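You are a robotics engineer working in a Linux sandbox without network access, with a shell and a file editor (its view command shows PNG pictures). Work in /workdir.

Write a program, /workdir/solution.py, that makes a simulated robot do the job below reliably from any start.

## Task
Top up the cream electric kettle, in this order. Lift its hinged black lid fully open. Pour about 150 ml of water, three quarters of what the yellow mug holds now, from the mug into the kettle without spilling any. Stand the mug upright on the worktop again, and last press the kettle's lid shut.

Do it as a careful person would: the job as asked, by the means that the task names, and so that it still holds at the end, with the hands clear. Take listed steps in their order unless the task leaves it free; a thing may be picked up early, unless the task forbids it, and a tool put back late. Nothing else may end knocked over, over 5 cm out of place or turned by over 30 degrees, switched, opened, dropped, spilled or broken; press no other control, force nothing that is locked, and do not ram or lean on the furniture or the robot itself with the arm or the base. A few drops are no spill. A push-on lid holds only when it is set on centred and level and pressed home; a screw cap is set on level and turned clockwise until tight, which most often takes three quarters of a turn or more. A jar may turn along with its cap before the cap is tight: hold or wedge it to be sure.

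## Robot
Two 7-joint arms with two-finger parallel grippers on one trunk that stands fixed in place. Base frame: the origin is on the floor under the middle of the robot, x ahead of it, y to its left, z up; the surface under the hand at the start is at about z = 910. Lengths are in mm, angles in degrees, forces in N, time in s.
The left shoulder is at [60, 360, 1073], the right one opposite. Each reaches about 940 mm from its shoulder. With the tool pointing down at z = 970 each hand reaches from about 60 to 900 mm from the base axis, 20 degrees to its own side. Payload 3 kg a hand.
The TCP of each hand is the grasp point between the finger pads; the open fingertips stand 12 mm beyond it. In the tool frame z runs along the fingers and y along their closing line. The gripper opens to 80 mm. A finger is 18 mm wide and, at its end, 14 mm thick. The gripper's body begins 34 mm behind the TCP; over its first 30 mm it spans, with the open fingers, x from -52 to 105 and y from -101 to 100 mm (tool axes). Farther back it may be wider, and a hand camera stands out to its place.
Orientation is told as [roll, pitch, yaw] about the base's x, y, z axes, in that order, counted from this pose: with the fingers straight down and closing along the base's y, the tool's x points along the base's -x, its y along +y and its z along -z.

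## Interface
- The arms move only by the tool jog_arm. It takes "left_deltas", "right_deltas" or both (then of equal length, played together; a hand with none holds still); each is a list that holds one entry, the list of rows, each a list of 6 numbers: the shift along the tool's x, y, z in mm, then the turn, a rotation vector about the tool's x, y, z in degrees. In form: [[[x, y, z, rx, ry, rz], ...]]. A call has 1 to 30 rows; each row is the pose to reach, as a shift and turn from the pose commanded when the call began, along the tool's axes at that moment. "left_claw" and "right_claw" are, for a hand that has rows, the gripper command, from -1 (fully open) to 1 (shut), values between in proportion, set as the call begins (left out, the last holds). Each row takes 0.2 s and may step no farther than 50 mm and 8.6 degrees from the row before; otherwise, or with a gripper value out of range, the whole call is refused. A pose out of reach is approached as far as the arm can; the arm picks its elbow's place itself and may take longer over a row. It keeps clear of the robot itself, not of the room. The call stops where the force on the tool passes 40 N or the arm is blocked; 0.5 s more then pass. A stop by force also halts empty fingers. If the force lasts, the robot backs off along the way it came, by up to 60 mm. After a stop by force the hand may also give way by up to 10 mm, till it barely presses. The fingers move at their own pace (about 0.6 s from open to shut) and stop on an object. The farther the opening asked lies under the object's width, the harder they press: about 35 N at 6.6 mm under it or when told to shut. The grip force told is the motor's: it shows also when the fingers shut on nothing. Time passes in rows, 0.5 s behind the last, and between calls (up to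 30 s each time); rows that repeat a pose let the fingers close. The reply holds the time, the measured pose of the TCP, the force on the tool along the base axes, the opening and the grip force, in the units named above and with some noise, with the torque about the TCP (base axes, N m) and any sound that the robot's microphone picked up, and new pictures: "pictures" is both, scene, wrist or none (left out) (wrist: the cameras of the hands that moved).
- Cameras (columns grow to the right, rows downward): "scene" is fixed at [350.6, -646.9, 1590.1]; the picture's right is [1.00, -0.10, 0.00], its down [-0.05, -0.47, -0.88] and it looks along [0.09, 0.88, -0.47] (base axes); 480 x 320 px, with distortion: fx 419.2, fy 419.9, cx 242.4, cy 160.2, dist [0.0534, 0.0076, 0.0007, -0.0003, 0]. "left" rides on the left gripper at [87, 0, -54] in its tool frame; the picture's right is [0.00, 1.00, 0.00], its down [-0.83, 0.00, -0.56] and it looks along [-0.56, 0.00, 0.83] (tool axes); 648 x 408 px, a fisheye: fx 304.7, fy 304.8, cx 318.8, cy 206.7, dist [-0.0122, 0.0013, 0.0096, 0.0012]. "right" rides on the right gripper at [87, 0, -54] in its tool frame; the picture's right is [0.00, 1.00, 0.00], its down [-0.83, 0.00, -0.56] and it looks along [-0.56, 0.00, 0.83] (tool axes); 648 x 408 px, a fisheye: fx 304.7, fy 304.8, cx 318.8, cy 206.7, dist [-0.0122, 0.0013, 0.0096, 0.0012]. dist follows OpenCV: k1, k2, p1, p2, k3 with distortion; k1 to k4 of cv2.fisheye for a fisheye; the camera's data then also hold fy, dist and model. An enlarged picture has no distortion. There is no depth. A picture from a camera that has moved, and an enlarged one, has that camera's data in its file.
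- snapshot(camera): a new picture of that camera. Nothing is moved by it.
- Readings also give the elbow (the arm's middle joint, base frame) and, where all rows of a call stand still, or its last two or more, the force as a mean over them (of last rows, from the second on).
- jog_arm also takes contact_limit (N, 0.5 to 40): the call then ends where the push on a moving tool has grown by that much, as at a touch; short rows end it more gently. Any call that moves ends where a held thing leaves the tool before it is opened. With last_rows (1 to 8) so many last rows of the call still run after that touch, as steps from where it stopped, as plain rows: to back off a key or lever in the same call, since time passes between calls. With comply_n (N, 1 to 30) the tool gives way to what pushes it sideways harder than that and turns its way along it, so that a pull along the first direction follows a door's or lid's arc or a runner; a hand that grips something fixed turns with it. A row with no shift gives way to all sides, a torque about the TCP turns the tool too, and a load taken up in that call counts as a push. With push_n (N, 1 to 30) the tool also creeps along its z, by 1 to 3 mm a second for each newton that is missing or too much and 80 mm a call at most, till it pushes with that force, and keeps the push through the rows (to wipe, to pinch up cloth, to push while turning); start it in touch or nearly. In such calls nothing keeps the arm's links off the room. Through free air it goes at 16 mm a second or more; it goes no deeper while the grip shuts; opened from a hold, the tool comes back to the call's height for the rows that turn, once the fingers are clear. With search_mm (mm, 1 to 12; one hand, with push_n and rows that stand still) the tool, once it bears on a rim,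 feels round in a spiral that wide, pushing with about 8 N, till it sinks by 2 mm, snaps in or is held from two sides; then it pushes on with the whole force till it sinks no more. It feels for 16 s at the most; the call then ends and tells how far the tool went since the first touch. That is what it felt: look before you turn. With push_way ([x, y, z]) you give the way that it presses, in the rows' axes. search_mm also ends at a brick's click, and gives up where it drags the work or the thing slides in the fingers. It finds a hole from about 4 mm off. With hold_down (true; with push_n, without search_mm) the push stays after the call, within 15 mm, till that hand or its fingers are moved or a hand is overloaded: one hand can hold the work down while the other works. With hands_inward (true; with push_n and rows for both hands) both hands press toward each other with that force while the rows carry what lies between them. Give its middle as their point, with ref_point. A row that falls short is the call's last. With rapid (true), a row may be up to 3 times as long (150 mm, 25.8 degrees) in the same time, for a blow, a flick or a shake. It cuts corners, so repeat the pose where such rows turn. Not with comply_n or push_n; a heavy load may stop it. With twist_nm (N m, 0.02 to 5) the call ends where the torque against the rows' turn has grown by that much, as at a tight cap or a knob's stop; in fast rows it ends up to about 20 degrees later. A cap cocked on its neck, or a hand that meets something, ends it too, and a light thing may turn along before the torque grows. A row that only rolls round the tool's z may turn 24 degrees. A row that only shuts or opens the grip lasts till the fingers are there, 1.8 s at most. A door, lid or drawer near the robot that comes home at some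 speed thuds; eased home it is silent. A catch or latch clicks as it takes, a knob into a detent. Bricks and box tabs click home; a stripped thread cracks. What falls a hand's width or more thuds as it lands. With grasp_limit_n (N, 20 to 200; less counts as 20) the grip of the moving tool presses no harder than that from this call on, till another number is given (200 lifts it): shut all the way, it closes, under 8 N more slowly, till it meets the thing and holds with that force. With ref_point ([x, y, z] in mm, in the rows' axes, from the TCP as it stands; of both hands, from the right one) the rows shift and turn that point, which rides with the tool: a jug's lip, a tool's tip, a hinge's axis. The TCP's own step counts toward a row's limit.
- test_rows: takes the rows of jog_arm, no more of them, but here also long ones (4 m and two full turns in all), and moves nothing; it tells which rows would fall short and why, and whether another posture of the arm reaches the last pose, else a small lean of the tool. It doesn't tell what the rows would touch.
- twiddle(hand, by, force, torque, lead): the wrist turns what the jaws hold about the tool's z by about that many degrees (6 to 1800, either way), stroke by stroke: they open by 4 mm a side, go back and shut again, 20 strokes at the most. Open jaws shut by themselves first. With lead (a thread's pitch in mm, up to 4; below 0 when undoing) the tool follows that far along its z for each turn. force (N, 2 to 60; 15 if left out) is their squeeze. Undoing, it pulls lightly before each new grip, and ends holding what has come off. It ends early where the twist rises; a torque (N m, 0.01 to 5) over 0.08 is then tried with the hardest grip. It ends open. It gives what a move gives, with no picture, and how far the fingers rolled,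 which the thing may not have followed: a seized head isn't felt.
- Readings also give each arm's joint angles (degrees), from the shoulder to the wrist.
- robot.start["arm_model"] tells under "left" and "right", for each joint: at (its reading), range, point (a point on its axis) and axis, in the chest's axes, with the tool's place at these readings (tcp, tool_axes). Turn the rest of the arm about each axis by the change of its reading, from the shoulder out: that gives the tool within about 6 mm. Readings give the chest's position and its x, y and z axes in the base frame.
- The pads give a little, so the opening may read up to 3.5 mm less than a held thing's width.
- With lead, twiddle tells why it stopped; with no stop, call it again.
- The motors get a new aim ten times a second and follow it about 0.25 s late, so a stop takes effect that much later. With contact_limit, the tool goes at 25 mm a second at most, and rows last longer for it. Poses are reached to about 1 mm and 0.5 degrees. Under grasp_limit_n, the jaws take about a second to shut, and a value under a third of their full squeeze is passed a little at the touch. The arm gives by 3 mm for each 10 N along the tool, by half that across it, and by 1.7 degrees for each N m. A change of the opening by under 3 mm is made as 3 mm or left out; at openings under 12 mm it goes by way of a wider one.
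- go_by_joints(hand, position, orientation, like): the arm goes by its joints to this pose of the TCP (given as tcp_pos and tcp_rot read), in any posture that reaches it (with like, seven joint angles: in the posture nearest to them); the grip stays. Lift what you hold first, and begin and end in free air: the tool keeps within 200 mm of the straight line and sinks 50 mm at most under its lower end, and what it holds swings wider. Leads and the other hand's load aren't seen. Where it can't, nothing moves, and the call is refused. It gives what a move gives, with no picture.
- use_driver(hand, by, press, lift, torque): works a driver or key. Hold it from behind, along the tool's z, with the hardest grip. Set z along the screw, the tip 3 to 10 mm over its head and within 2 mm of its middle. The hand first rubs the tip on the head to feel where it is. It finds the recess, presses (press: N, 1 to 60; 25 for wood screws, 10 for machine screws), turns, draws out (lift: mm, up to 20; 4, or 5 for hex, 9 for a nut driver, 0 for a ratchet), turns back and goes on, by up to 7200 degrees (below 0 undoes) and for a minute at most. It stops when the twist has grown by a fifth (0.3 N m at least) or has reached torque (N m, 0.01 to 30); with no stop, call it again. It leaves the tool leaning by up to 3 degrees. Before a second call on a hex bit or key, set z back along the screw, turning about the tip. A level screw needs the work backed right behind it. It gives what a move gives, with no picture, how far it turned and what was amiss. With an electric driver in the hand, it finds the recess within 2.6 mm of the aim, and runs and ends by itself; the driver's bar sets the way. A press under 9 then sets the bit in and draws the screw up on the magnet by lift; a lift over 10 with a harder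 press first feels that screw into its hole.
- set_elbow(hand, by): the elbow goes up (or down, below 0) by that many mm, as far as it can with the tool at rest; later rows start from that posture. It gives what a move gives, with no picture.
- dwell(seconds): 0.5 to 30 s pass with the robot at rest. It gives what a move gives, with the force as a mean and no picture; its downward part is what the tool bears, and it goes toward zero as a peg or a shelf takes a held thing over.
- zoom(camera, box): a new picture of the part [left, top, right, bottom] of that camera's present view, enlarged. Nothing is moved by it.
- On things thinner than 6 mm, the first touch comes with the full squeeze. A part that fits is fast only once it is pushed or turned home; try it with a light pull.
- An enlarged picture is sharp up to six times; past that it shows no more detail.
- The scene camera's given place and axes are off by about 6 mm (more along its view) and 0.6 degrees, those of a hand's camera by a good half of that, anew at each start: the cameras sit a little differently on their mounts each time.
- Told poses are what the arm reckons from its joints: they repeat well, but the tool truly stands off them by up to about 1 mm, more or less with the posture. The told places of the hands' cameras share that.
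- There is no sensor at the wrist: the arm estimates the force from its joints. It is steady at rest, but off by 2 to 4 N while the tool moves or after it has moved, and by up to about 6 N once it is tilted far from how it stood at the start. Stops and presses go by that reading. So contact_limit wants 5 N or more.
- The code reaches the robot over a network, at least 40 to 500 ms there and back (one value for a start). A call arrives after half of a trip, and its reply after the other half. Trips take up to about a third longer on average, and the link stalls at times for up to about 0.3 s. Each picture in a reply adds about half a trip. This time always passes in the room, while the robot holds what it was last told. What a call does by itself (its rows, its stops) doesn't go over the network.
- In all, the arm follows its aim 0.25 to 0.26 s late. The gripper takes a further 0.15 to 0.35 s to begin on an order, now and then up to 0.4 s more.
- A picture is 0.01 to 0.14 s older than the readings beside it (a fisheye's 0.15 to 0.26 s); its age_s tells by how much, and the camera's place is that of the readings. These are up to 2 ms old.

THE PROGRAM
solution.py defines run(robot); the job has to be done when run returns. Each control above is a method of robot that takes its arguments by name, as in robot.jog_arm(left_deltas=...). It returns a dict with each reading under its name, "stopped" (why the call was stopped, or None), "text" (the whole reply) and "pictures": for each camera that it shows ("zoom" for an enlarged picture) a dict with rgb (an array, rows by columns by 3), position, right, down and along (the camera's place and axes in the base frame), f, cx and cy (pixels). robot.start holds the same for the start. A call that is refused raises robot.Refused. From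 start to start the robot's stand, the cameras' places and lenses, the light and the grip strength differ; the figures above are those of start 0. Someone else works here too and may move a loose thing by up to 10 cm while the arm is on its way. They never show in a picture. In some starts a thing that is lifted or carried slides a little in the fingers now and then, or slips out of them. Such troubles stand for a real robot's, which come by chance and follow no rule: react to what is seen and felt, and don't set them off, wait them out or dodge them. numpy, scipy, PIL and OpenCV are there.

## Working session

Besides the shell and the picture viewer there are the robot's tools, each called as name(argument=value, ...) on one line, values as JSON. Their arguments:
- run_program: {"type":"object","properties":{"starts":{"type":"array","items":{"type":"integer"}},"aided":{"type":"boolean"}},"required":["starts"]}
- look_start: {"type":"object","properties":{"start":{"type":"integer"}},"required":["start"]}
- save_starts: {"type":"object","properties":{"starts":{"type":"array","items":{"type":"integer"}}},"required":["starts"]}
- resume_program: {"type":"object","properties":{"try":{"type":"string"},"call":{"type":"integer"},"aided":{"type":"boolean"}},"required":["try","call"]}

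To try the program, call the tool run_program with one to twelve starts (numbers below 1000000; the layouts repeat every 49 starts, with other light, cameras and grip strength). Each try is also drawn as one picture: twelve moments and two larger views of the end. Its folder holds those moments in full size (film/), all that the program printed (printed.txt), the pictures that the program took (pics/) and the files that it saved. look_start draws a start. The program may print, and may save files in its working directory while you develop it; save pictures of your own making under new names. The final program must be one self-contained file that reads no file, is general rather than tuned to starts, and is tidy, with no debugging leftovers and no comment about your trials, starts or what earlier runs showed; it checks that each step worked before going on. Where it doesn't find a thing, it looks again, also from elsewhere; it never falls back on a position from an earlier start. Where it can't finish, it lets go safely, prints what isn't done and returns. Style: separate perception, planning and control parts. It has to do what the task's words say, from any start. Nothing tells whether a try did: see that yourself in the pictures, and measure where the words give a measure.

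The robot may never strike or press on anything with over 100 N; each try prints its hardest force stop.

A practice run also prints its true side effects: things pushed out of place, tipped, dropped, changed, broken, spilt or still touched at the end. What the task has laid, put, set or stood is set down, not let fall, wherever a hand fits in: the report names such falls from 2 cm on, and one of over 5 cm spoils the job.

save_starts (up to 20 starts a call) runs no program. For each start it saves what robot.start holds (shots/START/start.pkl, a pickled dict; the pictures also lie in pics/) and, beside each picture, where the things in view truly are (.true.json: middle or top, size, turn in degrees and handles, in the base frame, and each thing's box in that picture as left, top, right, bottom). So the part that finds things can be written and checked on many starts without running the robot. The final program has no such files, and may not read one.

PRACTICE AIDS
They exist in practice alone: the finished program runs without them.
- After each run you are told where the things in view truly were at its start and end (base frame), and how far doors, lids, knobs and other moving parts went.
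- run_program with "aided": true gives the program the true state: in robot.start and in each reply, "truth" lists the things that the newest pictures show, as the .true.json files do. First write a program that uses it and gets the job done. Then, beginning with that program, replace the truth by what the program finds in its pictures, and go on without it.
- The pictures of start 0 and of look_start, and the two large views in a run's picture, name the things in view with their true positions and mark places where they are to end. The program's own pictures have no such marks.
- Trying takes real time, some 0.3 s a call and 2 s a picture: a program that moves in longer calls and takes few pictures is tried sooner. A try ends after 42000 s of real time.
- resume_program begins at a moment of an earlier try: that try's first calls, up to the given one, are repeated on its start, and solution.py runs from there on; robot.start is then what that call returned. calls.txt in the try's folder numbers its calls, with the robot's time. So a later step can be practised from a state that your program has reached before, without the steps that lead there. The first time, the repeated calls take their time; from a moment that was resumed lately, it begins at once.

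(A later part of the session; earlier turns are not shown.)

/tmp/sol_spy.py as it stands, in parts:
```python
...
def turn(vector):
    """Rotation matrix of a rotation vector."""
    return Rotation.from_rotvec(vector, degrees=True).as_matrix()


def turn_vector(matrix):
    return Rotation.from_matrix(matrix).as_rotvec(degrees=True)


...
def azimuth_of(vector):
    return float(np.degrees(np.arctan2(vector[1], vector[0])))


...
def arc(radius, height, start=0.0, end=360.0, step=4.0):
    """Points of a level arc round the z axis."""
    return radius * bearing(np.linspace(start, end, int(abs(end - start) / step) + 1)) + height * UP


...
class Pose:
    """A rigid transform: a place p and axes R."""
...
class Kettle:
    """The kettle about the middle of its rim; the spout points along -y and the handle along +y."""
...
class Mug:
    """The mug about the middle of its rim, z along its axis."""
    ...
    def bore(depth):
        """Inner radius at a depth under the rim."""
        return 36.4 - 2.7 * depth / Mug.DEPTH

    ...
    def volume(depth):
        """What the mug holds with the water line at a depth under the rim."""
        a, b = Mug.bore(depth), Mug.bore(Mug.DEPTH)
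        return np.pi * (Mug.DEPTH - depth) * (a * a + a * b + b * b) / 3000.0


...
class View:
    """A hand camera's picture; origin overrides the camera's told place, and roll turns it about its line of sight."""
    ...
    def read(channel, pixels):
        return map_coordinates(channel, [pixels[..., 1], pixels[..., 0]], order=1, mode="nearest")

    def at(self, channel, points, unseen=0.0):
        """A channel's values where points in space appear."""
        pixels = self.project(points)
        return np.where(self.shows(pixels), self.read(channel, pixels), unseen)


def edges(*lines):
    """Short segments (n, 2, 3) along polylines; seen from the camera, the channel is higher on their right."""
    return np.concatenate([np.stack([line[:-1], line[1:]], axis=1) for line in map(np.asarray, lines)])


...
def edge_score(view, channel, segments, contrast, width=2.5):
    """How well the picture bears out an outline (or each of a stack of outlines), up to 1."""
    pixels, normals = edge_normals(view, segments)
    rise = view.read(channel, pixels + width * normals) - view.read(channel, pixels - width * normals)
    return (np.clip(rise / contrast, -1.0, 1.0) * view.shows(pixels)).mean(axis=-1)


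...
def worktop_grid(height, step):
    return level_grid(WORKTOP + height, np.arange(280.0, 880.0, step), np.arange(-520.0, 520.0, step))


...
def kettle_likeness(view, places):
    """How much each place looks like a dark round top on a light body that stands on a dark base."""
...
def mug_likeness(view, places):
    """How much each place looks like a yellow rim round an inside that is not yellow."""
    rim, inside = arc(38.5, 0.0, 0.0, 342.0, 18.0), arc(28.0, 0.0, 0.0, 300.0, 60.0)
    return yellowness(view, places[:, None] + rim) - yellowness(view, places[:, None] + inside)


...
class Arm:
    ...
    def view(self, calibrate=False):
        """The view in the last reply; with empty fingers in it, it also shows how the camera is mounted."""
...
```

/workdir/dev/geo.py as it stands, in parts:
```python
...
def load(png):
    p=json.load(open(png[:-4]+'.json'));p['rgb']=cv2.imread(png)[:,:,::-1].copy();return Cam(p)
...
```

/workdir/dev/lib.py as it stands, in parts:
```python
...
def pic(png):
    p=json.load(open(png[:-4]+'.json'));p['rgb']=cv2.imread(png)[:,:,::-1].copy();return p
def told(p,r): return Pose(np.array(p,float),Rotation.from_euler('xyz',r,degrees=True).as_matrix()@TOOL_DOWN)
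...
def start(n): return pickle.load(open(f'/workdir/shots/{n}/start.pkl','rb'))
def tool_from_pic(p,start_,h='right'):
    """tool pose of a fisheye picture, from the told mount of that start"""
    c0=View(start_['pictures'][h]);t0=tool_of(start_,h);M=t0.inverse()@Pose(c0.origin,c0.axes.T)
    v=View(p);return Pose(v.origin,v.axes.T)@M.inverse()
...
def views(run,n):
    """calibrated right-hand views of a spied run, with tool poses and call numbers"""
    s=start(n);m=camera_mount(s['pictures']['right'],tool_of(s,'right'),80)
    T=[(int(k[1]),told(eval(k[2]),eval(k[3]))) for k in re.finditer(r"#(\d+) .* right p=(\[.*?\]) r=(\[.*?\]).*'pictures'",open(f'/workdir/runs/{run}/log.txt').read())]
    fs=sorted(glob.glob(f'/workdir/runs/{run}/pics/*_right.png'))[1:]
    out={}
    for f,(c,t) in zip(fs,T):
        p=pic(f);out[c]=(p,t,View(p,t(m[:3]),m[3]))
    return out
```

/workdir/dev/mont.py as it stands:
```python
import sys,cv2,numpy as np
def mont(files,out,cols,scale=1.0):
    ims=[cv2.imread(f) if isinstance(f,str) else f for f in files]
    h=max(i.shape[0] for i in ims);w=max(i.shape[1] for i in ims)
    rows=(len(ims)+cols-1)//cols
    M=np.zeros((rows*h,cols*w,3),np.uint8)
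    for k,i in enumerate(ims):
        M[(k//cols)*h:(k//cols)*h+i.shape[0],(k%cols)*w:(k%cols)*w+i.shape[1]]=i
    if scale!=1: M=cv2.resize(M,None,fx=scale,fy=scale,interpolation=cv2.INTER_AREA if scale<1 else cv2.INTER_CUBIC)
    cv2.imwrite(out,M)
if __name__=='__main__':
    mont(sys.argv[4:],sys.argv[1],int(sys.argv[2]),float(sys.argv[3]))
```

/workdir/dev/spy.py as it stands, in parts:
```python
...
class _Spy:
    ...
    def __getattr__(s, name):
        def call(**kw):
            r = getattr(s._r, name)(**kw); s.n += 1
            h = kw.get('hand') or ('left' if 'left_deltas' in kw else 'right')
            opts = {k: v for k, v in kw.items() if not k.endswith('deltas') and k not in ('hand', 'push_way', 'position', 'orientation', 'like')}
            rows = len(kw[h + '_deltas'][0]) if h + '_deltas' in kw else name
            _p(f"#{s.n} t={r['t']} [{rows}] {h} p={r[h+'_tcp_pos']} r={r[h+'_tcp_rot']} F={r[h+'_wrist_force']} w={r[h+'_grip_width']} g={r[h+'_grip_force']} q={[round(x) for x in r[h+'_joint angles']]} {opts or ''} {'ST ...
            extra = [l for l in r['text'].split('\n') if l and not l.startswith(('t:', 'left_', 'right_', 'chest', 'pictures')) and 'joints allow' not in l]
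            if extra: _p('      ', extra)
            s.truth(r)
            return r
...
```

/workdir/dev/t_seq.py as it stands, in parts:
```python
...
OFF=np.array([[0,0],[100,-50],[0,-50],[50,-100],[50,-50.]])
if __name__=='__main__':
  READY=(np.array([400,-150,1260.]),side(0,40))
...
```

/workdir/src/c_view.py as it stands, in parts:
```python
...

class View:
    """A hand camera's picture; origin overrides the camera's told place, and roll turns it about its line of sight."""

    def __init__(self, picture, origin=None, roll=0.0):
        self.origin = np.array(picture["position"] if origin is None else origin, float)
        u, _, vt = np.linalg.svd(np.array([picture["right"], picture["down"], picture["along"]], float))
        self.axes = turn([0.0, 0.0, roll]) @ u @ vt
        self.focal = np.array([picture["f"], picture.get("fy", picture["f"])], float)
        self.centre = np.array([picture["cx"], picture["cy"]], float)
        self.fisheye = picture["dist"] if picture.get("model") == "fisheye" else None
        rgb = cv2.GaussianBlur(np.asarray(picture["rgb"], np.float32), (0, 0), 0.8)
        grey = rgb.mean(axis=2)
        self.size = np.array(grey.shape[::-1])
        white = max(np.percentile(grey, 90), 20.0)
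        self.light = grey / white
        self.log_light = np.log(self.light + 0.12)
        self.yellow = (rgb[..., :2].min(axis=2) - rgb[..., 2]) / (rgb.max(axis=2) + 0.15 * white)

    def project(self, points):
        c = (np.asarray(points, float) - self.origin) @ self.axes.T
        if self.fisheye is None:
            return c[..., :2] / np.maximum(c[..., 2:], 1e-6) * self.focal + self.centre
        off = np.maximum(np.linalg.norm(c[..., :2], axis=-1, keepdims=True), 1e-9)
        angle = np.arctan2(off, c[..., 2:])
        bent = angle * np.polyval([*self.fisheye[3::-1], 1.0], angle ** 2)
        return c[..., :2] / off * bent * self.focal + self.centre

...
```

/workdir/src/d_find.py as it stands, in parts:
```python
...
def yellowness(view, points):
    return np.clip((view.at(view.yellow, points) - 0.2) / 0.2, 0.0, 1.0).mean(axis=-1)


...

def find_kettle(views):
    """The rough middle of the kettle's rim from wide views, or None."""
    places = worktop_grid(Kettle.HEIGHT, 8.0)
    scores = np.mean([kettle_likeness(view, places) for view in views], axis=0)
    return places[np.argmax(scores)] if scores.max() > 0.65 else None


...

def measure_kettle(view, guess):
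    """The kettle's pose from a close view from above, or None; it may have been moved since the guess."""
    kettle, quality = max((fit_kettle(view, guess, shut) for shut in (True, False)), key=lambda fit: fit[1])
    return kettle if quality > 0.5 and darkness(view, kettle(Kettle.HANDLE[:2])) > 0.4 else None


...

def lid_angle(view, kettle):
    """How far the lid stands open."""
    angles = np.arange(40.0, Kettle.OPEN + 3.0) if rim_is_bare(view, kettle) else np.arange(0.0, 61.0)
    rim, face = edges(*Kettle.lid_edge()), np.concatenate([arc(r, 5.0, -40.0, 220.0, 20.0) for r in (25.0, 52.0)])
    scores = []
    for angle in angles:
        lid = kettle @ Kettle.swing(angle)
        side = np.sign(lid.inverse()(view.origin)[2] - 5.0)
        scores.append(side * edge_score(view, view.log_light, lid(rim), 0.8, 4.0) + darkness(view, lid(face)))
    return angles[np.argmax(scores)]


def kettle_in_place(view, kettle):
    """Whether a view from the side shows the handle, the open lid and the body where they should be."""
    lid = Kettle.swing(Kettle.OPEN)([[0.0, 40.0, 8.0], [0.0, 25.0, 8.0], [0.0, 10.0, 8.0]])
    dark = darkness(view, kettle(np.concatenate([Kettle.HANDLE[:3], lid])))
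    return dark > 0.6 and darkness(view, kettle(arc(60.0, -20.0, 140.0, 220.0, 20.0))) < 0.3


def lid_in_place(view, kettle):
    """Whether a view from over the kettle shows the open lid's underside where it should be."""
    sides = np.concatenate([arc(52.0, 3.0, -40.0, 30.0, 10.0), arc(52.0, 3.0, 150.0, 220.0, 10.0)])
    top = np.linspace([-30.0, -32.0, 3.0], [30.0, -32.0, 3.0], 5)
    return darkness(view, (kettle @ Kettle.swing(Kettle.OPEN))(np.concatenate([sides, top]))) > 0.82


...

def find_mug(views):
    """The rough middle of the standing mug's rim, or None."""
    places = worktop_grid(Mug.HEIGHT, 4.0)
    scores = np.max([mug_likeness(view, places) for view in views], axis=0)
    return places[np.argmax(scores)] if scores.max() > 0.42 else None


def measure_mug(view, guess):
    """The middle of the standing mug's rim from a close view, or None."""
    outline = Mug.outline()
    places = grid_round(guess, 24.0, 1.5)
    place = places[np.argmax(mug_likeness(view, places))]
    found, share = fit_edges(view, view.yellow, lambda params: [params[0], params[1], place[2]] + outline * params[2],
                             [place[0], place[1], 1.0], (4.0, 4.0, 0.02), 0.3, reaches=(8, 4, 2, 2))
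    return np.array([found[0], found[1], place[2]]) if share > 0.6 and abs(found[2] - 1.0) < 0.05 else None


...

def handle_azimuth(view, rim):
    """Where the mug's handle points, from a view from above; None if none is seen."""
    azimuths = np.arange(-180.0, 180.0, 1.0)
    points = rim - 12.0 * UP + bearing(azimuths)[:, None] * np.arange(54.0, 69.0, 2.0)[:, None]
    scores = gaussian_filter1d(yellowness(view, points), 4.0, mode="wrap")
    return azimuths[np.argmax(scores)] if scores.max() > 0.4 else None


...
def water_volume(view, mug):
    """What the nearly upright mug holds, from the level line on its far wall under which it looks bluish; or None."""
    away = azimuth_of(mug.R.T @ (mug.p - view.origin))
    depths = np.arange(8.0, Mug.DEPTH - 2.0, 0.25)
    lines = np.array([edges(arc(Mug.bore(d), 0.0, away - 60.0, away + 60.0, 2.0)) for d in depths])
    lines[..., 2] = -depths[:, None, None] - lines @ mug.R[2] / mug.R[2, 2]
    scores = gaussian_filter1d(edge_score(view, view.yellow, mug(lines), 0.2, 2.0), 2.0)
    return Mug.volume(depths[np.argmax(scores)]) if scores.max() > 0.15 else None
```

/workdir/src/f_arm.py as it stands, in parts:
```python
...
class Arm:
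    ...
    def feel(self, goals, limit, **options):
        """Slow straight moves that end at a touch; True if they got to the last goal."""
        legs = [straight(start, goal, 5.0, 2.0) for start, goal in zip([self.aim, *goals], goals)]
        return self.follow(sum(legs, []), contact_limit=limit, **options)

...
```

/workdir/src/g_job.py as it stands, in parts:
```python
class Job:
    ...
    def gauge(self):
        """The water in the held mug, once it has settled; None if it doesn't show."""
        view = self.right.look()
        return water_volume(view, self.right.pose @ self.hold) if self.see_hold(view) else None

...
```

```bash
cd /workdir/dev; cat > t_w2.py <<'EOF'
from lib import *
def run_views(run):
    """calibrated right-hand views of a spied run, from its log alone"""
    log=open(f'/workdir/runs/{run}/log.txt').read()
    ms=[np.array(list(map(float,m.split()))) for m in re.findall(r"> camera_mount  \[(.*?)\]",log)]
    m=np.median(ms,axis=0)
    fs=sorted(glob.glob(f'/workdir/runs/{run}/pics/*_right.png'))[1:]
    blocks=[b for b in re.split(r"\n(?=#)",log) if "'pictures'" in b.split('\n')[0] and ' right p=' in b.split('\n')[0]]
    out=[]
    for f,b in zip(fs,blocks):
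        k=re.match(r"#(\d+) .* right p=(\[.*?\]) r=(\[.*?\])",b);t=told(eval(k[2]),eval(k[3]));p=pic(f)
        out.append((int(k[1]),b,p,t,View(p,t(m[:3]),m[3])))
    return out
def gauges(run):
    for c,b,p,t,v in run_views(run):
        if 'water_volume' in b:
            k=re.search(r"measure_held_mug  Pose\(\[(.*?)\], \[(.*?)\]\)",b)
            yield c,p,v,Pose(np.array(k[1].split(),float),turn(np.array(k[2].split(),float))),re.search(r"water_volume  (\S+)",b)[1]
def curve(view,mug,ch,contrast):
    away = azimuth_of(mug.R.T @ (mug.p - view.origin))
    depths = np.arange(8.0, Mug.DEPTH - 2.0, 0.25)
    lines = np.array([edges(arc(Mug.bore(d), 0.0, away - 60.0, away + 60.0, 2.0)) for d in depths])
    lines[..., 2] = -depths[:, None, None] - lines @ mug.R[2] / mug.R[2, 2]
    return depths,gaussian_filter1d(edge_score(view, ch, mug(lines), contrast, 2.0), 2.0)
if __name__=='__main__':
    ims=[]
    for run in sorted(os.path.basename(r) for r in glob.glob('/workdir/runs/01[23]_*')):
        for c,p,v,mug,was in gauges(run):
            d,s=curve(v,mug,v.yellow,0.2);i=s.argmax();second=s[np.abs(d-d[i])>5].max()
            print(run,c,was,'now',round(Mug.volume(d[i]),1),'peak %.2f second %.2f'%(s[i],second))
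            if was=='None' or run=='013_start21': ims.append(p['rgb'][140:408,150:500,::-1])
    cv2.imwrite('/tmp/a.png',np.hstack(ims[:4]))
EOF
python3 t_w2.py
```

```text
Traceback (most recent call last):
  File "/workdir/dev/t_w2.py", line 28, in <module>
    for c,p,v,mug,was in gauges(run):
                         ~~~~~~^^^^^
  File "/workdir/dev/t_w2.py", line 15, in gauges
    for c,b,p,t,v in run_views(run):
                     ~~~~~~~~~^^^^^
  File "/workdir/dev/t_w2.py", line 12, in run_views
    out.append((int(k[1]),b,p,t,View(p,t(m[:3]),m[3])))
                                                ~^^^
IndexError: index 3 is out of bounds for axis 0 with size 3
```

View /tmp/a.png

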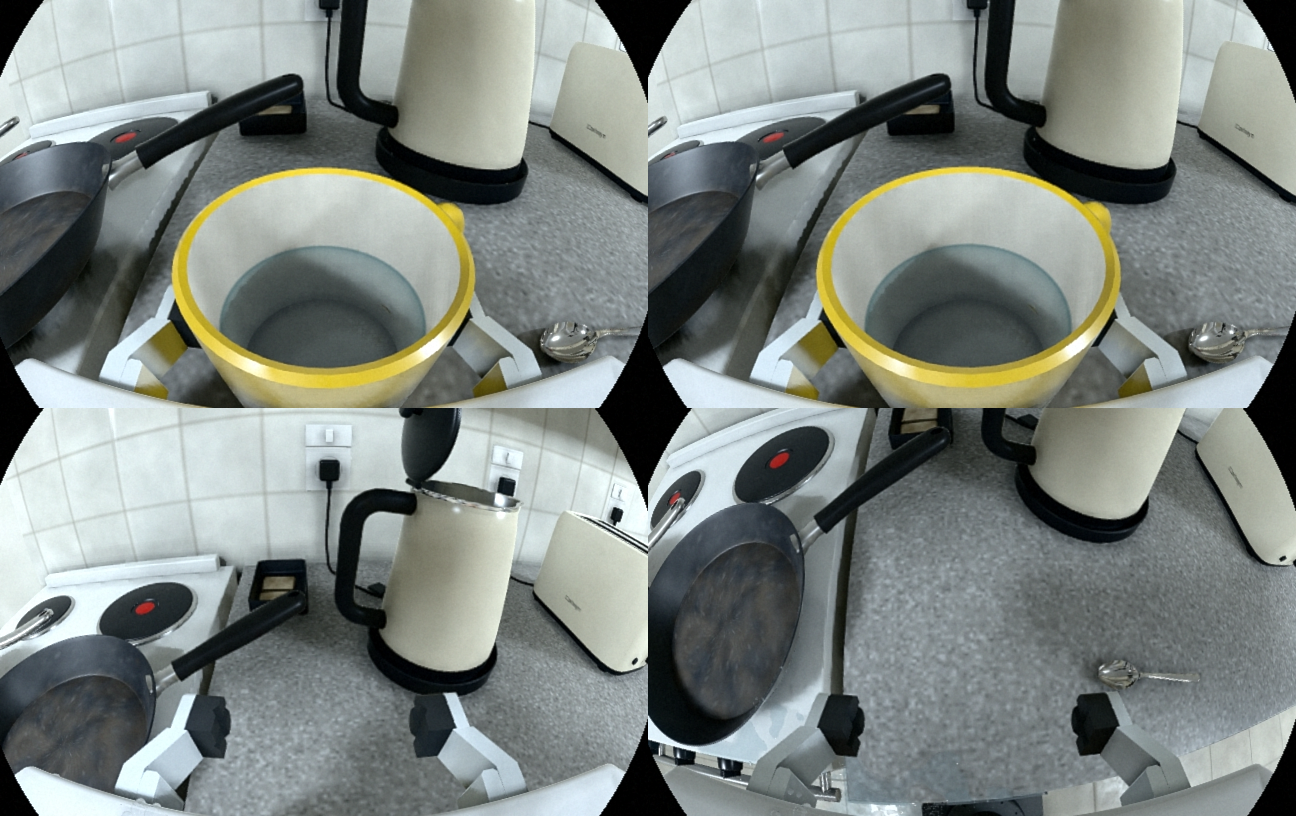

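```bash
cd /workdir/dev; sed -i 's/    m=np.median(ms,axis=0)/    m=np.append(np.median(ms,axis=0),0.0)/' t_w2.py; sed -i "s#/tmp/a.png#/tmp/w.png#" t_w2.py; python3 t_w2.py
```

```text
Traceback (most recent call last):
  File "/workdir/dev/t_w2.py", line 28, in <module>
    for c,p,v,mug,was in gauges(run):
                         ~~~~~~^^^^^
  File "/workdir/dev/t_w2.py", line 18, in gauges
    yield c,p,v,Pose(np.array(k[1].split(),float),turn(np.array(k[2].split(),float))),re.search(r"water_volume  (\S+)",b)[1]
                              ~^^^
TypeError: 'NoneType' object is not subscriptable
```

```bash
cd /workdir/dev; python3 - <<'EOF'
s=open('t_w2.py').read()
s=s.replace("            yield c,p,v,Pose","            if k: yield c,p,v,Pose")
open('t_w2.py','w').write(s)
EOF
python3 t_w2.py
```

```text
012_start10 39 54.3 now 55.2 peak 0.96 second 0.00
012_start11 39 50.6 now 49.7 peak 0.76 second 0.00
012_start12 39 57.0 now 63.5 peak 0.99 second 0.01
012_start13 39 49.7 now 50.6 peak 0.61 second 0.00
012_start14 39 50.6 now 50.6 peak 0.81 second 0.04
numpy/_core/fromnumeric.py:3860: RuntimeWarning: Mean of empty slice.
  return _methods._mean(a, axis=axis, dtype=dtype,
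numpy/_core/_methods.py:144: RuntimeWarning: invalid value encountered in scalar divide
  ret = ret.dtype.type(ret / rcount)
Traceback (most recent call last):
  File "/workdir/dev/t_w2.py", line 28, in <module>
    for c,p,v,mug,was in gauges(run):
                         ~~~~~~^^^^^
  File "/workdir/dev/t_w2.py", line 15, in gauges
    for c,b,p,t,v in run_views(run):
                     ~~~~~~~~~^^^^^
  File "/workdir/dev/t_w2.py", line 12, in run_views
    out.append((int(k[1]),b,p,t,View(p,t(m[:3]),m[3])))
                                       ~^^^^^^^
  File "sol", line 91, in __call__
ValueError: matmul: Input operand 1 has a mismatch in its core dimension 0, with gufunc signature (n?,k),(k,m?)->(n?,m?) (size 3 is different from 2)
```

```bash
cd /workdir/dev; sed -i "s#runs/01\[23\]_\*#runs/01[35]_*#" t_w2.py; python3 t_w2.py && ls -la /tmp/w.png
```

```text
013_start20 31 None now 194.6 peak 0.02 second 0.01
013_start20 40 52.4 now 52.4 peak 0.35 second -0.00
013_start21 31 199.5 now 199.5 peak 0.57 second 0.04
013_start21 40 49.7 now 50.6 peak 0.92 second 0.00
013_start22 31 200.5 now 200.5 peak 0.53 second 0.05
013_start22 40 50.6 now 50.6 peak 0.91 second 0.01
013_start23 31 199.5 now 199.5 peak 0.56 second 0.04
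013_start23 40 50.6 now 50.6 peak 0.98 second 0.00
013_start24 31 200.5 now 200.5 peak 0.54 second 0.07
013_start24 40 50.6 now 50.6 peak 0.99 second 0.01
013_start25 31 199.5 now 199.5 peak 0.52 second 0.02
013_start25 40 51.5 now 51.5 peak 0.98 second 0.00
013_start26 31 198.5 now 199.5 peak 0.53 second 0.05
013_start26 40 52.4 now 52.4 peak 0.95 second 0.01
013_start27 31 201.5 now 201.5 peak 0.55 second 0.06
013_start28 31 200.5 now 199.5 peak 0.57 second 0.06
013_start28 40 49.7 now 49.7 peak 0.98 second 0.00
013_start29 31 None now 198.5 peak 0.13 second 0.01
013_start29 40 69.0 now 69.0 peak 0.33 second 0.00
013_start29 44 49.7 now 50.6 peak 0.38 second 0.00
013_start30 31 199.5 now 199.5 peak 0.41 second 0.01
013_start30 40 49.7 now 49.7 peak 0.74 second 0.00
013_start31 31 200.5 now 199.5 peak 0.46 second 0.05
013_start31 40 53.3 now 53.3 peak 0.96 second 0.00
015_start27 31 201.5 now 201.5 peak 0.55 second 0.07
015_start27 40 54.3 now 54.3 peak 0.94 second 0.00
-rw-r--r-- 1 agent agent 551963 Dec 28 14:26 /tmp/w.png
```

View /tmp/w.png

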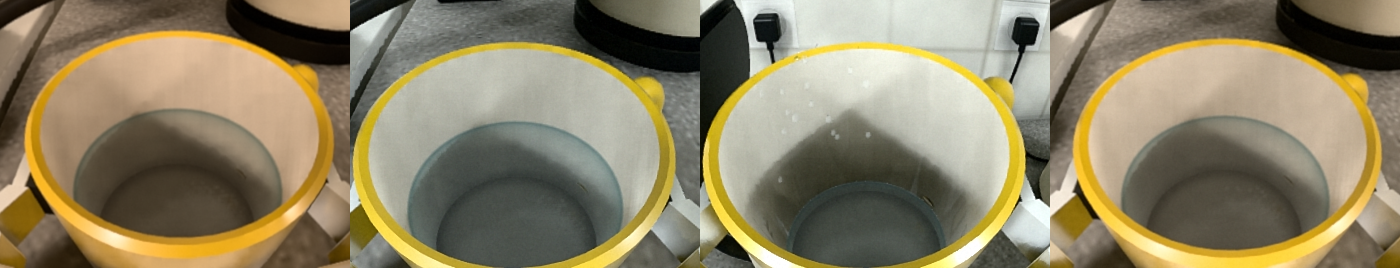

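```bash
cd /workdir/dev; cat > t_w3.py <<'EOF'
from t_w2 import *
for run in sorted(os.path.basename(r) for r in glob.glob('/workdir/runs/01[35]_*')):
    for c,p,v,mug,was in gauges(run):
        rgb=cv2.GaussianBlur(np.asarray(p['rgb'],np.float32),(0,0),0.8);white=max(np.percentile(rgb.mean(2),90),20)
        ch=np.log((rgb[...,0]+0.1*white)/(rgb[...,2]+0.1*white))
        d,s=curve(v,mug,ch,0.3);i=s.argmax();second=s[np.abs(d-d[i])>5].max()
        print(run,c,was,'now',round(Mug.volume(d[i]),1),'peak %.2f second %.2f'%(s[i],second))
print('casts')
rows=[]
for n in range(32):
    d=f'/workdir/shots/{n}/pics' if n<20 else f'/workdir/runs/013_start{n}/pics'
    o=[]
    for h in ('left','right'):
        f=sorted(glob.glob(d+f'/*_{h}.png'))[0];im=cv2.imread(f)[:,:,::-1].astype(float);g=im.mean(2)
        m=(g>np.percentile(g,50))&(im.max(2)<250);med=np.median(im[m],axis=0);o+=[med[0]/med[1],med[2]/med[1],np.percentile(g,90)]
    print(n,np.round(o,2))
EOF
python3 t_w3.py
```

```text
013_start20 31 None now 199.5 peak 0.34 second 0.03
013_start20 40 52.4 now 52.4 peak 0.94 second -0.00
013_start21 31 199.5 now 199.5 peak 0.43 second 0.03
013_start21 40 49.7 now 50.6 peak 0.80 second 0.00
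013_start22 31 200.5 now 200.5 peak 0.42 second 0.04
013_start22 40 50.6 now 51.5 peak 0.91 second 0.01
013_start23 31 199.5 now 199.5 peak 0.43 second 0.03
013_start23 40 50.6 now 51.5 peak 0.98 second 0.00
013_start24 31 200.5 now 200.5 peak 0.44 second 0.06
013_start24 40 50.6 now 50.6 peak 0.97 second 0.01
013_start25 31 199.5 now 199.5 peak 0.40 second 0.02
013_start25 40 51.5 now 52.4 peak 0.95 second 0.00
013_start26 31 198.5 now 199.5 peak 0.42 second 0.04
013_start26 40 52.4 now 53.3 peak 0.95 second 0.02
013_start27 31 201.5 now 201.5 peak 0.43 second 0.05
013_start28 31 200.5 now 199.5 peak 0.43 second 0.04
013_start28 40 49.7 now 50.6 peak 0.95 second 0.00
013_start29 31 None now 200.5 peak 0.36 second 0.02
013_start29 40 69.0 now 69.0 peak 0.72 second 0.00
013_start29 44 49.7 now 50.6 peak 0.79 second 0.00
013_start30 31 199.5 now 200.5 peak 0.39 second 0.01
013_start30 40 49.7 now 50.6 peak 0.92 second 0.00
013_start31 31 200.5 now 199.5 peak 0.36 second 0.04
013_start31 40 53.3 now 53.3 peak 0.90 second 0.00
015_start27 31 201.5 now 200.5 peak 0.43 second 0.06
015_start27 40 54.3 now 54.3 peak 0.85 second 0.00
casts
0 [  0.97   0.97 174.     0.98   0.95 140.  ]
1 [  0.92   1.02 176.67   1.01   0.96 167.67]
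2 [  1.07   0.88 163.     0.99   0.93 156.  ]
3 [  1.04   0.93 159.     1.     0.93 179.  ]
4 [  0.99   0.98 162.33   0.93   1.04 156.67]
5 [  1.03   0.92 172.67   1.02   0.93 165.67]
6 [  1.01   0.95 164.67   1.01   0.93 179.33]
7 [  1.03   0.92 158.67   0.99   0.93 154.33]
8 [  1.02   0.91 155.     1.01   0.92 180.67]
9 [  1.05   0.91 146.67   0.99   0.94 169.33]
10 [  1.02   0.9  180.67   0.96   0.96 149.67]
11 [  1.03   0.91 163.     1.03   0.92 175.67]
12 [  0.94   0.98 158.67   0.89   0.99 140.33]
13 [  0.99   0.95 190.     1.03   0.94 193.67]
14 [  1.03   0.92 144.     1.01   0.92 131.33]
15 [  0.98   0.96 164.33   1.     0.95 159.33]
16 [  1.01   0.92 197.     1.02   0.93 189.33]
17 [  1.03   0.91 159.67   1.02   0.94 169.33]
18 [  1.03   0.93 167.67   1.03   0.94 171.33]
19 [  1.03   0.9  175.     1.02   0.91 154.67]
20 [  1.04   0.9   89.67   1.18   0.82 152.33]
21 [  1.01   0.91 162.67   0.98   0.94 206.33]
22 [  1.01   0.94 178.67   1.01   0.94 196.33]
23 [  0.96   0.99 181.     0.97   0.97 163.67]
24 [  0.95   0.98 153.67   0.93   1.   158.67]
25 [  1.01   0.94 196.     0.97   0.95 165.33]
26 [  1.01   0.96 153.33   1.     0.94 132.  ]
27 [  0.97   1.   189.67   0.95   0.98 185.  ]
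28 [  0.95   0.98 164.33   0.98   0.96 164.33]
29 [  0.98   0.92 222.33   1.09   0.88 162.33]
30 [  1.03   0.92 175.     1.02   0.92 172.67]
31 [  1.01   0.96 191.33   0.95   1.   174.67]
```

```bash
cd /workdir; python3 - <<'EOF'
p='src/c_view.py'; s=open(p).read()
s=s.replace('''(rgb.max(axis=2) + 0.15 * white)
''','''(rgb.max(axis=2) + 0.15 * white)
        self.warmth = np.log((rgb[..., 0] + 0.1 * white) / (rgb[..., 2] + 0.1 * white))
''')
open(p,'w').write(s)
p='src/d_find.py'; s=open(p).read()
s=s.replace("edge_score(view, view.yellow, mug(lines), 0.2, 2.0)","edge_score(view, view.warmth, mug(lines), 0.3, 2.0)")
open(p,'w').write(s)
EOF
cat > dev/replay.py <<'EOF'
"""Replays recorded tries against the present source, with spoiled pictures."""
import sys,io,contextlib,copy
from multiprocessing import Pool
import lib
from lib import *
class Diverged(Exception): pass
def spoil(p,how,rng):
    p=dict(p);im=np.asarray(p['rgb'],np.float32)
    if 'white' in how:
        g=im.mean(2);m=(g>np.percentile(g,50))&(im.max(2)<250)
    im=im*np.array(how.get('gain',(1,1,1)),np.float32)
    if how.get('gamma'): im=255*(np.clip(im,0,255)/255)**how['gamma']
    if how.get('blur'): im=cv2.GaussianBlur(im,(0,0),how['blur'])
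    if how.get('noise'): im=im+rng.normal(0,how['noise'],im.shape)
    p['rgb']=np.clip(im,0,255).astype(np.uint8);return p
class Fake:
    class Refused(Exception): pass
    def __init__(s,run,how):
        n=int(run.split('start')[1]);s.how=how;s.rng=np.random.default_rng(0)
        s.start=start(n);s.start['pictures']={k:spoil(v,how,s.rng) for k,v in s.start['pictures'].items()}
        log=open(f'/workdir/runs/{run}/log.txt').read()
        s.blocks=[b for b in re.split(r"\n(?=#)",'\n'+log) if b.startswith('#')]
        s.files={h:sorted(glob.glob(f'/workdir/runs/{run}/pics/*_{h}.png'))[1:] for h in ('left','right')}
        s.n=0;s.worst=0
    def call(s,**kw):
        if s.n>=len(s.blocks): raise Diverged(f'past end')
        b=s.blocks[s.n];s.n+=1
        k=re.match(r"#\d+ t=\S+ \[(\w+)\] (\w+) p=(\[.*?\]) r=(\[.*?\]) F=(\[.*?\]) w=(\S+) g=(\S+) q=(\[.*?\])(.*)",b)
        h=kw.get('hand') or ('left' if 'left_deltas' in kw else 'right')
        if h!=k[2] or ("'pictures'" in k[9])!=('pictures' in kw) or ('claw' in k[9])!=(h+'_claw' in kw) or ('contact_limit' in k[9])!=('contact_limit' in kw): raise Diverged(f'call {s.n}')
        r={f'{h}_tcp_pos':eval(k[3]),f'{h}_tcp_rot':eval(k[4]),f'{h}_wrist_force':eval(k[5]),f'{h}_grip_width':float(k[6]),f'{h}_grip_force':float(k[7]),f'{h}_joint angles':eval(k[8]),'stopped':'stop' if 'STOP' in k[9] else None,'text':b,'pictures':{}}
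        if 'pictures' in kw: r['pictures'][h]=spoil(pic(s.files[h].pop(0)),s.how,s.rng)
        return r
    jog_arm=go_by_joints=call
NAMES=('find_kettle','find_mug','measure_kettle','lid_angle','measure_mug','handle_azimuth','measure_held_mug','water_volume','camera_mount','kettle_in_place','lid_in_place')
ORIG={n:getattr(lib,n) for n in NAMES}
def replay(run,how):
    rec=[];f=Fake(run,how)
    for n in NAMES:
        def g(*a,_n=n,**k):
            x=ORIG[_n](*a,**k);rec.append((f.n,_n,x));return x
        setattr(lib,n,g)
    out=io.StringIO()
    try:
        with contextlib.redirect_stdout(out): lib.run(f)
    except Diverged as e: out.write(f'DIVERGED {e}')
    return out.getvalue().strip().replace('\n',' | '),rec
def vec(x):
    if x is None: return None
    if isinstance(x,Pose): return np.r_[x.p,turn_vector(x.R)]
    return np.atleast_1d(np.array(x,float))
HOW={'warm':dict(gain=(1.25,1,.8)),'cold':dict(gain=(.8,1,1.22)),'green':dict(gain=(.88,1.05,.88)),'pink':dict(gain=(1.08,.9,1.08)),'yellow':dict(gain=(1.05,1.05,.8)),
     'dark':dict(gain=(.42,)*3,noise=3),'bright':dict(gain=(1.55,)*3),'flat':dict(gamma=.75),'hard':dict(gamma=1.35),'blur':dict(blur=1.4),'grain':dict(noise=10)}
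def one(a):
    run,keys=a;cv2.setNumThreads(1);t0,base=replay(run,{});lines=[f'{run} {t0}']
    for key in keys:
        t,rec=replay(run,HOW[key]);worst={};bad=[]
        for (c,n,x),(c2,n2,y) in zip(base,rec):
            if (c,n)!=(c2,n2): break
            x,y=vec(x),vec(y)
            if (x is None)!=(y is None): bad.append(f'{n}@{c}:{"lost" if y is None else "found"}')
            elif x is not None: worst[n]=max(worst.get(n,0),np.abs(x-y).max())
        lim=dict(find_kettle=17,find_mug=9,measure_kettle=2.5,lid_angle=5,measure_mug=1.2,handle_azimuth=4,measure_held_mug=1.6,water_volume=5,camera_mount=1.6,kettle_in_place=.5,lid_in_place=.5)
        bad+=[f'{n}={v:.1f}' for n,v in worst.items() if v>lim[n]]
        if bad or not t.startswith('Done'): lines.append(f'    {key}: {"" if t.startswith("Done") else t[:90]} {bad}')
    return '\n'.join(lines)
if __name__=='__main__':
    runs=sys.argv[1].split(',');keys=sys.argv[2].split(',') if len(sys.argv)>2 else list(HOW)
    with Pool(min(len(runs),os.cpu_count())) as P:
        for o in P.imap(one,[(r,[k for k in keys if k in HOW]) for r in runs]): print(o,flush=True)
EOF
nproc
```

```text
2
```

save_starts(starts=[20,21,22,23,24,25,26,27,28,29,30,31])

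```text
shots/20: start.pkl, pics/000_scene.true.json, pics/000_right.true.json, pics/000_left.true.json
shots/21: start.pkl, pics/000_scene.true.json, pics/000_right.true.json, pics/000_left.true.json
shots/22: start.pkl, pics/000_scene.true.json, pics/000_right.true.json, pics/000_left.true.json
shots/23: start.pkl, pics/000_scene.true.json, pics/000_right.true.json, pics/000_left.true.json
shots/24: start.pkl, pics/000_scene.true.json, pics/000_right.true.json, pics/000_left.true.json
shots/25: start.pkl, pics/000_scene.true.json, pics/000_right.true.json, pics/000_left.true.json
shots/26: start.pkl, pics/000_scene.true.json, pics/000_right.true.json, pics/000_left.true.json
shots/27: start.pkl, pics/000_scene.true.json, pics/000_right.true.json, pics/000_left.true.json
shots/28: start.pkl, pics/000_scene.true.json, pics/000_right.true.json, pics/000_left.true.json
shots/29: start.pkl, pics/000_scene.true.json, pics/000_right.true.json, pics/000_left.true.json
shots/30: start.pkl, pics/000_scene.true.json, pics/000_right.true.json, pics/000_left.true.json
shots/31: start.pkl, pics/000_scene.true.json, pics/000_right.true.json, pics/000_left.true.json
```

```bash
cd /workdir/dev; export OMP_NUM_THREADS=1 OPENBLAS_NUM_THREADS=1; time python3 replay.py 013_start21,013_start22,013_start23,013_start25,013_start28,013_start30
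```

```text
013_start21 Done: about 150 ml of the mug's 200 ml poured, and the lid latched.
    cold: DIVERGED call 25 ['find_mug@0:lost']
    pink: DIVERGED call 25 ['find_mug@0:lost']
    flat: DIVERGED call 9 ['measure_kettle@8:lost']
013_start22 Done: about 149 ml of the mug's 200 ml poured, and the lid latched.
    cold: DIVERGED call 25 ['find_mug@0:lost']
    pink: DIVERGED call 25 ['find_mug@0:lost']
    flat: DIVERGED call 25 ['find_mug@0:lost']
013_start23 Done: about 148 ml of the mug's 200 ml poured, and the lid latched.
    cold: DIVERGED call 25 ['find_mug@0:lost']
    pink: DIVERGED call 25 ['find_mug@0:lost']
013_start25 Done: about 147 ml of the mug's 200 ml poured, and the lid latched.
    cold: DIVERGED call 25 ['find_mug@0:lost']
    pink: DIVERGED call 25 ['find_mug@0:lost']
    flat: DIVERGED call 9 ['measure_kettle@8:lost']
    blur: Trouble: the right hand didn't get where it should: out of reach. | DIVERGED call 6 []
013_start28 Done: about 150 ml of the mug's 200 ml poured, and the lid latched.
    cold: DIVERGED call 25 ['find_mug@0:lost']
    pink: DIVERGED call 25 ['find_mug@0:lost']
013_start30 Done: about 149 ml of the mug's 200 ml poured, and the lid latched.
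    cold: DIVERGED call 25 ['find_mug@0:lost']
    pink: DIVERGED call 25 ['find_mug@0:lost']
real	2m31.750s
user	4m50.996s
sys	0m7.844s
```

```bash
cd /workdir/dev; export OMP_NUM_THREADS=1 OPENBLAS_NUM_THREADS=1; cp -r ../src /tmp/src_before_wb; python3 - <<'EOF'
p='/workdir/src/c_view.py'; s=open(p).read()
a=s.index('        rgb = cv2.GaussianBlur(np.asarray(picture["rgb"]'); b=s.index('    def project')
s=s[:a]+'''        rgb = balanced(picture["rgb"])
        self.size = np.array(rgb.shape[1::-1])
        self.light = rgb.mean(axis=2)
        self.log_light = np.log(self.light + 0.12)
        self.yellow = (rgb[..., :2].min(axis=2) - rgb[..., 2]) / (rgb.max(axis=2) + 0.15)
        self.warmth = np.log((rgb[..., 0] + 0.1) / (rgb[..., 2] + 0.1))

'''+s[b:]
s=s.replace('''class View:
''','''def balanced(rgb):
    """A smoothed picture without its colour cast, in which white is about 1."""
    rgb = cv2.GaussianBlur(np.asarray(rgb, np.float32), (0, 0), 0.8)
    grey = rgb.mean(axis=2)
    middle, white = np.percentile(grey, [50, 90])
    cast = np.median(rgb[(grey >= middle) & (grey <= white)], axis=0) + 1.0
    return rgb * cast.mean() / cast / max(white, 20.0)


class View:
''')
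open(p,'w').write(s)
EOF
cat > t_m3.py <<'EOF'
from replay import *
def job(n):
    cv2.setNumThreads(1);s=start(n);rng=np.random.default_rng(0)
    tr=[t for f in glob.glob(f'/workdir/shots/{n}/pics/*.true.json') for t in (lambda j:j if isinstance(j,list) else j.get('things',[]))(json.load(open(f)))]
    mug=[t for t in tr if t['name']=='mug'][0];ket=[t for t in tr if t['name']=='kettle'][0]
    mc=np.array(mug['centre'][:2])+[-9,16];kc=np.array(ket['centre'][:2])+[0,-31]
    o={}
    for key in ('none','cold','warm','flat','blur'):
        vs=[View(spoil(s['pictures'][h],HOW.get(key,{}),rng)) for h in ('left','right')]
        P=worktop_grid(Mug.HEIGHT,4.0);sc=np.max([mug_likeness(v,P) for v in vs],axis=0);d=np.linalg.norm(P[:,:2]-mc,axis=1)
        P2=worktop_grid(Kettle.HEIGHT,8.0);s2=np.mean([kettle_likeness(v,P2) for v in vs],axis=0);d2=np.linalg.norm(P2[:,:2]-kc,axis=1)
        o[key]=(sc[d<25].max(),sc[d>90].max(),s2[d2<30].max(),s2[d2>110].max())
    return o
if __name__=='__main__':
    with Pool(2) as P: R=P.map(job,range(32))
    for key in R[0]:
        a=np.array([r[key] for r in R]);print(key,'mug true min/med %.2f %.2f false max %.2f | kettle true min/med %.2f %.2f false max %.2f'%(a[:,0].min(),np.median(a[:,0]),a[:,1].max(),a[:,2].min(),np.median(a[:,2]),a[:,3].max()))
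EOF
echo balanced; python3 t_m3.py; cp ../src/c_view.py /tmp/c_new.py; cp /tmp/src_before_wb/c_view.py ../src/; echo before; python3 t_m3.py; cp /tmp/c_new.py ../src/c_view.py
```

```text
balanced
none mug true min/med 0.49 0.62 false max 0.32 | kettle true min/med 0.81 1.00 false max 0.46
cold mug true min/med 0.49 0.62 false max 0.32 | kettle true min/med 0.81 1.00 false max 0.46
warm mug true min/med 0.49 0.63 false max 0.32 | kettle true min/med 0.81 1.00 false max 0.46
flat mug true min/med 0.36 0.44 false max 0.32 | kettle true min/med 0.76 0.96 false max 0.29
blur mug true min/med 0.38 0.50 false max 0.30 | kettle true min/med 0.80 0.97 false max 0.42
before
none mug true min/med 0.57 0.69 false max 0.33 | kettle true min/med 0.81 1.00 false max 0.46
cold mug true min/med 0.31 0.38 false max 0.31 | kettle true min/med 0.81 1.00 false max 0.46
warm mug true min/med 0.68 0.75 false max 0.30 | kettle true min/med 0.81 1.00 false max 0.46
flat mug true min/med 0.41 0.52 false max 0.31 | kettle true min/med 0.76 0.96 false max 0.29
blur mug true min/med 0.47 0.59 false max 0.29 | kettle true min/med 0.80 0.97 false max 0.42
```

```bash
cd /workdir/dev; export OMP_NUM_THREADS=1 OPENBLAS_NUM_THREADS=1; sed -i 's/(view.at(view.yellow, points) - 0.2) \/ 0.2/(view.at(view.yellow, points) - 0.13) \/ 0.2/' ../src/d_find.py; python3 t_m3.py; cat > t_k5.py <<'EOF'
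from t_w2 import *
from replay import spoil,HOW
rng=np.random.default_rng(0)
for run in sorted(os.path.basename(r) for r in glob.glob('/workdir/runs/013_*')):
    o=[]
    for c,b,p,t,v in run_views(run):
        k=re.search(r"measure_kettle  Pose\(\[(.*?)\], \[(.*?)\]\)",b)
        if k:
            K=Pose(np.array(k[1].split(),float),turn(np.array(k[2].split(),float)))
            o.append('/'.join('%.2f'%x for x in v.at(v.light,K(Kettle.HANDLE[:3]),1.0))+' p3=%.2f'%np.percentile(v.light[60:-60,120:-120],3))
    print(run,' | '.join(o))
EOF
python3 t_k5.py
```

```text
none mug true min/med 0.73 0.83 false max 0.32 | kettle true min/med 0.81 1.00 false max 0.46
cold mug true min/med 0.73 0.83 false max 0.32 | kettle true min/med 0.81 1.00 false max 0.46
warm mug true min/med 0.74 0.83 false max 0.32 | kettle true min/med 0.81 1.00 false max 0.46
flat mug true min/med 0.58 0.69 false max 0.32 | kettle true min/med 0.76 0.96 false max 0.29
blur mug true min/med 0.62 0.73 false max 0.31 | kettle true min/med 0.80 0.97 false max 0.42
013_start20 0.03/0.04/0.19 p3=0.03 | 0.03/0.05/0.06 p3=0.03 | 0.04/0.04/0.22 p3=0.02 | 0.06/0.05/0.24 p3=0.03 | 0.04/0.05/0.20 p3=0.03
013_start21 0.10/0.13/0.21 p3=0.02 | 0.18/0.37/0.10 p3=0.02 | 0.03/0.19/0.23 p3=0.02 | 0.02/0.19/0.24 p3=0.02 | 0.11/0.13/0.25 p3=0.03
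013_start22 0.04/0.03/0.14 p3=0.02 | 0.03/0.04/0.07 p3=0.02 | 0.09/0.04/0.26 p3=0.02 | 0.09/0.04/0.26 p3=0.02 | 0.04/0.06/0.26 p3=0.02
013_start23 0.04/0.06/0.18 p3=0.02 | 0.11/0.21/0.07 p3=0.02 | 0.01/0.07/0.20 p3=0.02 | 0.03/0.06/0.21 p3=0.02 | 0.07/0.07/0.21 p3=0.02
013_start24 0.04/0.06/0.14 p3=0.02 | 0.04/0.13/0.08 p3=0.02 | 0.02/0.06/0.20 p3=0.02 | 0.02/0.07/0.21 p3=0.02 | 0.05/0.06/0.13 p3=0.03
013_start25 0.07/0.08/0.17 p3=0.02 | 0.16/0.37/0.10 p3=0.02 | 0.03/0.11/0.23 p3=0.02 | 0.02/0.14/0.20 p3=0.02 | 0.09/0.08/0.16 p3=0.03
013_start26 0.02/0.02/0.17 p3=0.01 | 0.02/0.03/0.06 p3=0.01 | 0.04/0.03/0.22 p3=0.01 | 0.02/0.02/0.22 p3=0.01 | 0.04/0.05/0.16 p3=0.02
013_start27 0.08/0.07/0.11 p3=0.03 | 0.14/0.24/0.08 p3=0.03 | 0.11/0.11/0.25 p3=0.02
013_start28 0.03/0.04/0.15 p3=0.02 | 0.03/0.06/0.05 p3=0.02 | 0.05/0.05/0.26 p3=0.01 | 0.03/0.05/0.22 p3=0.01 | 0.06/0.05/0.21 p3=0.02
013_start29 0.08/0.08/0.18 p3=0.04 | 0.15/0.39/0.10 p3=0.04 | 0.11/0.13/0.29 p3=0.03 | 0.09/0.16/0.25 p3=0.03 | 0.09/0.09/0.22 p3=0.04
013_start30 0.04/0.05/0.24 p3=0.03 | 0.03/0.08/0.12 p3=0.03 | 0.08/0.04/0.28 p3=0.02 | 0.06/0.05/0.28 p3=0.02 | 0.06/0.05/0.24 p3=0.03
013_start31 0.07/0.06/0.12 p3=0.02 | 0.12/0.22/0.08 p3=0.02 | 0.04/0.08/0.23 p3=0.02 | 0.03/0.08/0.23 p3=0.02 | 0.07/0.06/0.18 p3=0.03
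```

```bash
cd /workdir/dev; export OMP_NUM_THREADS=1 OPENBLAS_NUM_THREADS=1; sed -i 's/kettle(Kettle.HANDLE\[:2\])) > 0.4/kettle(Kettle.HANDLE[:3])) > 0.4/; s/if scores.max() > 0.42 else None/if scores.max() > 0.48 else None/' ../src/d_find.py; time python3 replay.py 013_start20,013_start21,013_start22,013_start23,013_start24,013_start25,013_start26,013_start28,013_start29,013_start30,013_start31,015_start27
```

```text
013_start20 Done: about 147 ml of the mug's 200 ml poured, and the lid latched.
    bright:  ['water_volume@31:lost']
013_start21 Done: about 150 ml of the mug's 200 ml poured, and the lid latched.
013_start22 Done: about 149 ml of the mug's 200 ml poured, and the lid latched.
013_start23 Done: about 148 ml of the mug's 200 ml poured, and the lid latched.
013_start24 Done: about 150 ml of the mug's 200 ml poured, and the lid latched.
013_start25 Done: about 147 ml of the mug's 200 ml poured, and the lid latched.
    blur: Trouble: the right hand didn't get where it should: out of reach. | DIVERGED call 6 []
013_start26 Done: about 146 ml of the mug's 200 ml poured, and the lid latched.
    flat: Trouble: the right hand didn't get where it should: out of reach. | DIVERGED call 6 []
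013_start28 Done: about 150 ml of the mug's 200 ml poured, and the lid latched.
013_start29 Done: about 151 ml of the mug's 200 ml poured, and the lid latched.
013_start30 Done: about 149 ml of the mug's 200 ml poured, and the lid latched.
013_start31 Done: about 146 ml of the mug's 200 ml poured, and the lid latched.
015_start27 Done: about 146 ml of the mug's 200 ml poured, and the lid latched.
real	6m34.326s
user	12m32.922s
sys	0m25.548s
```

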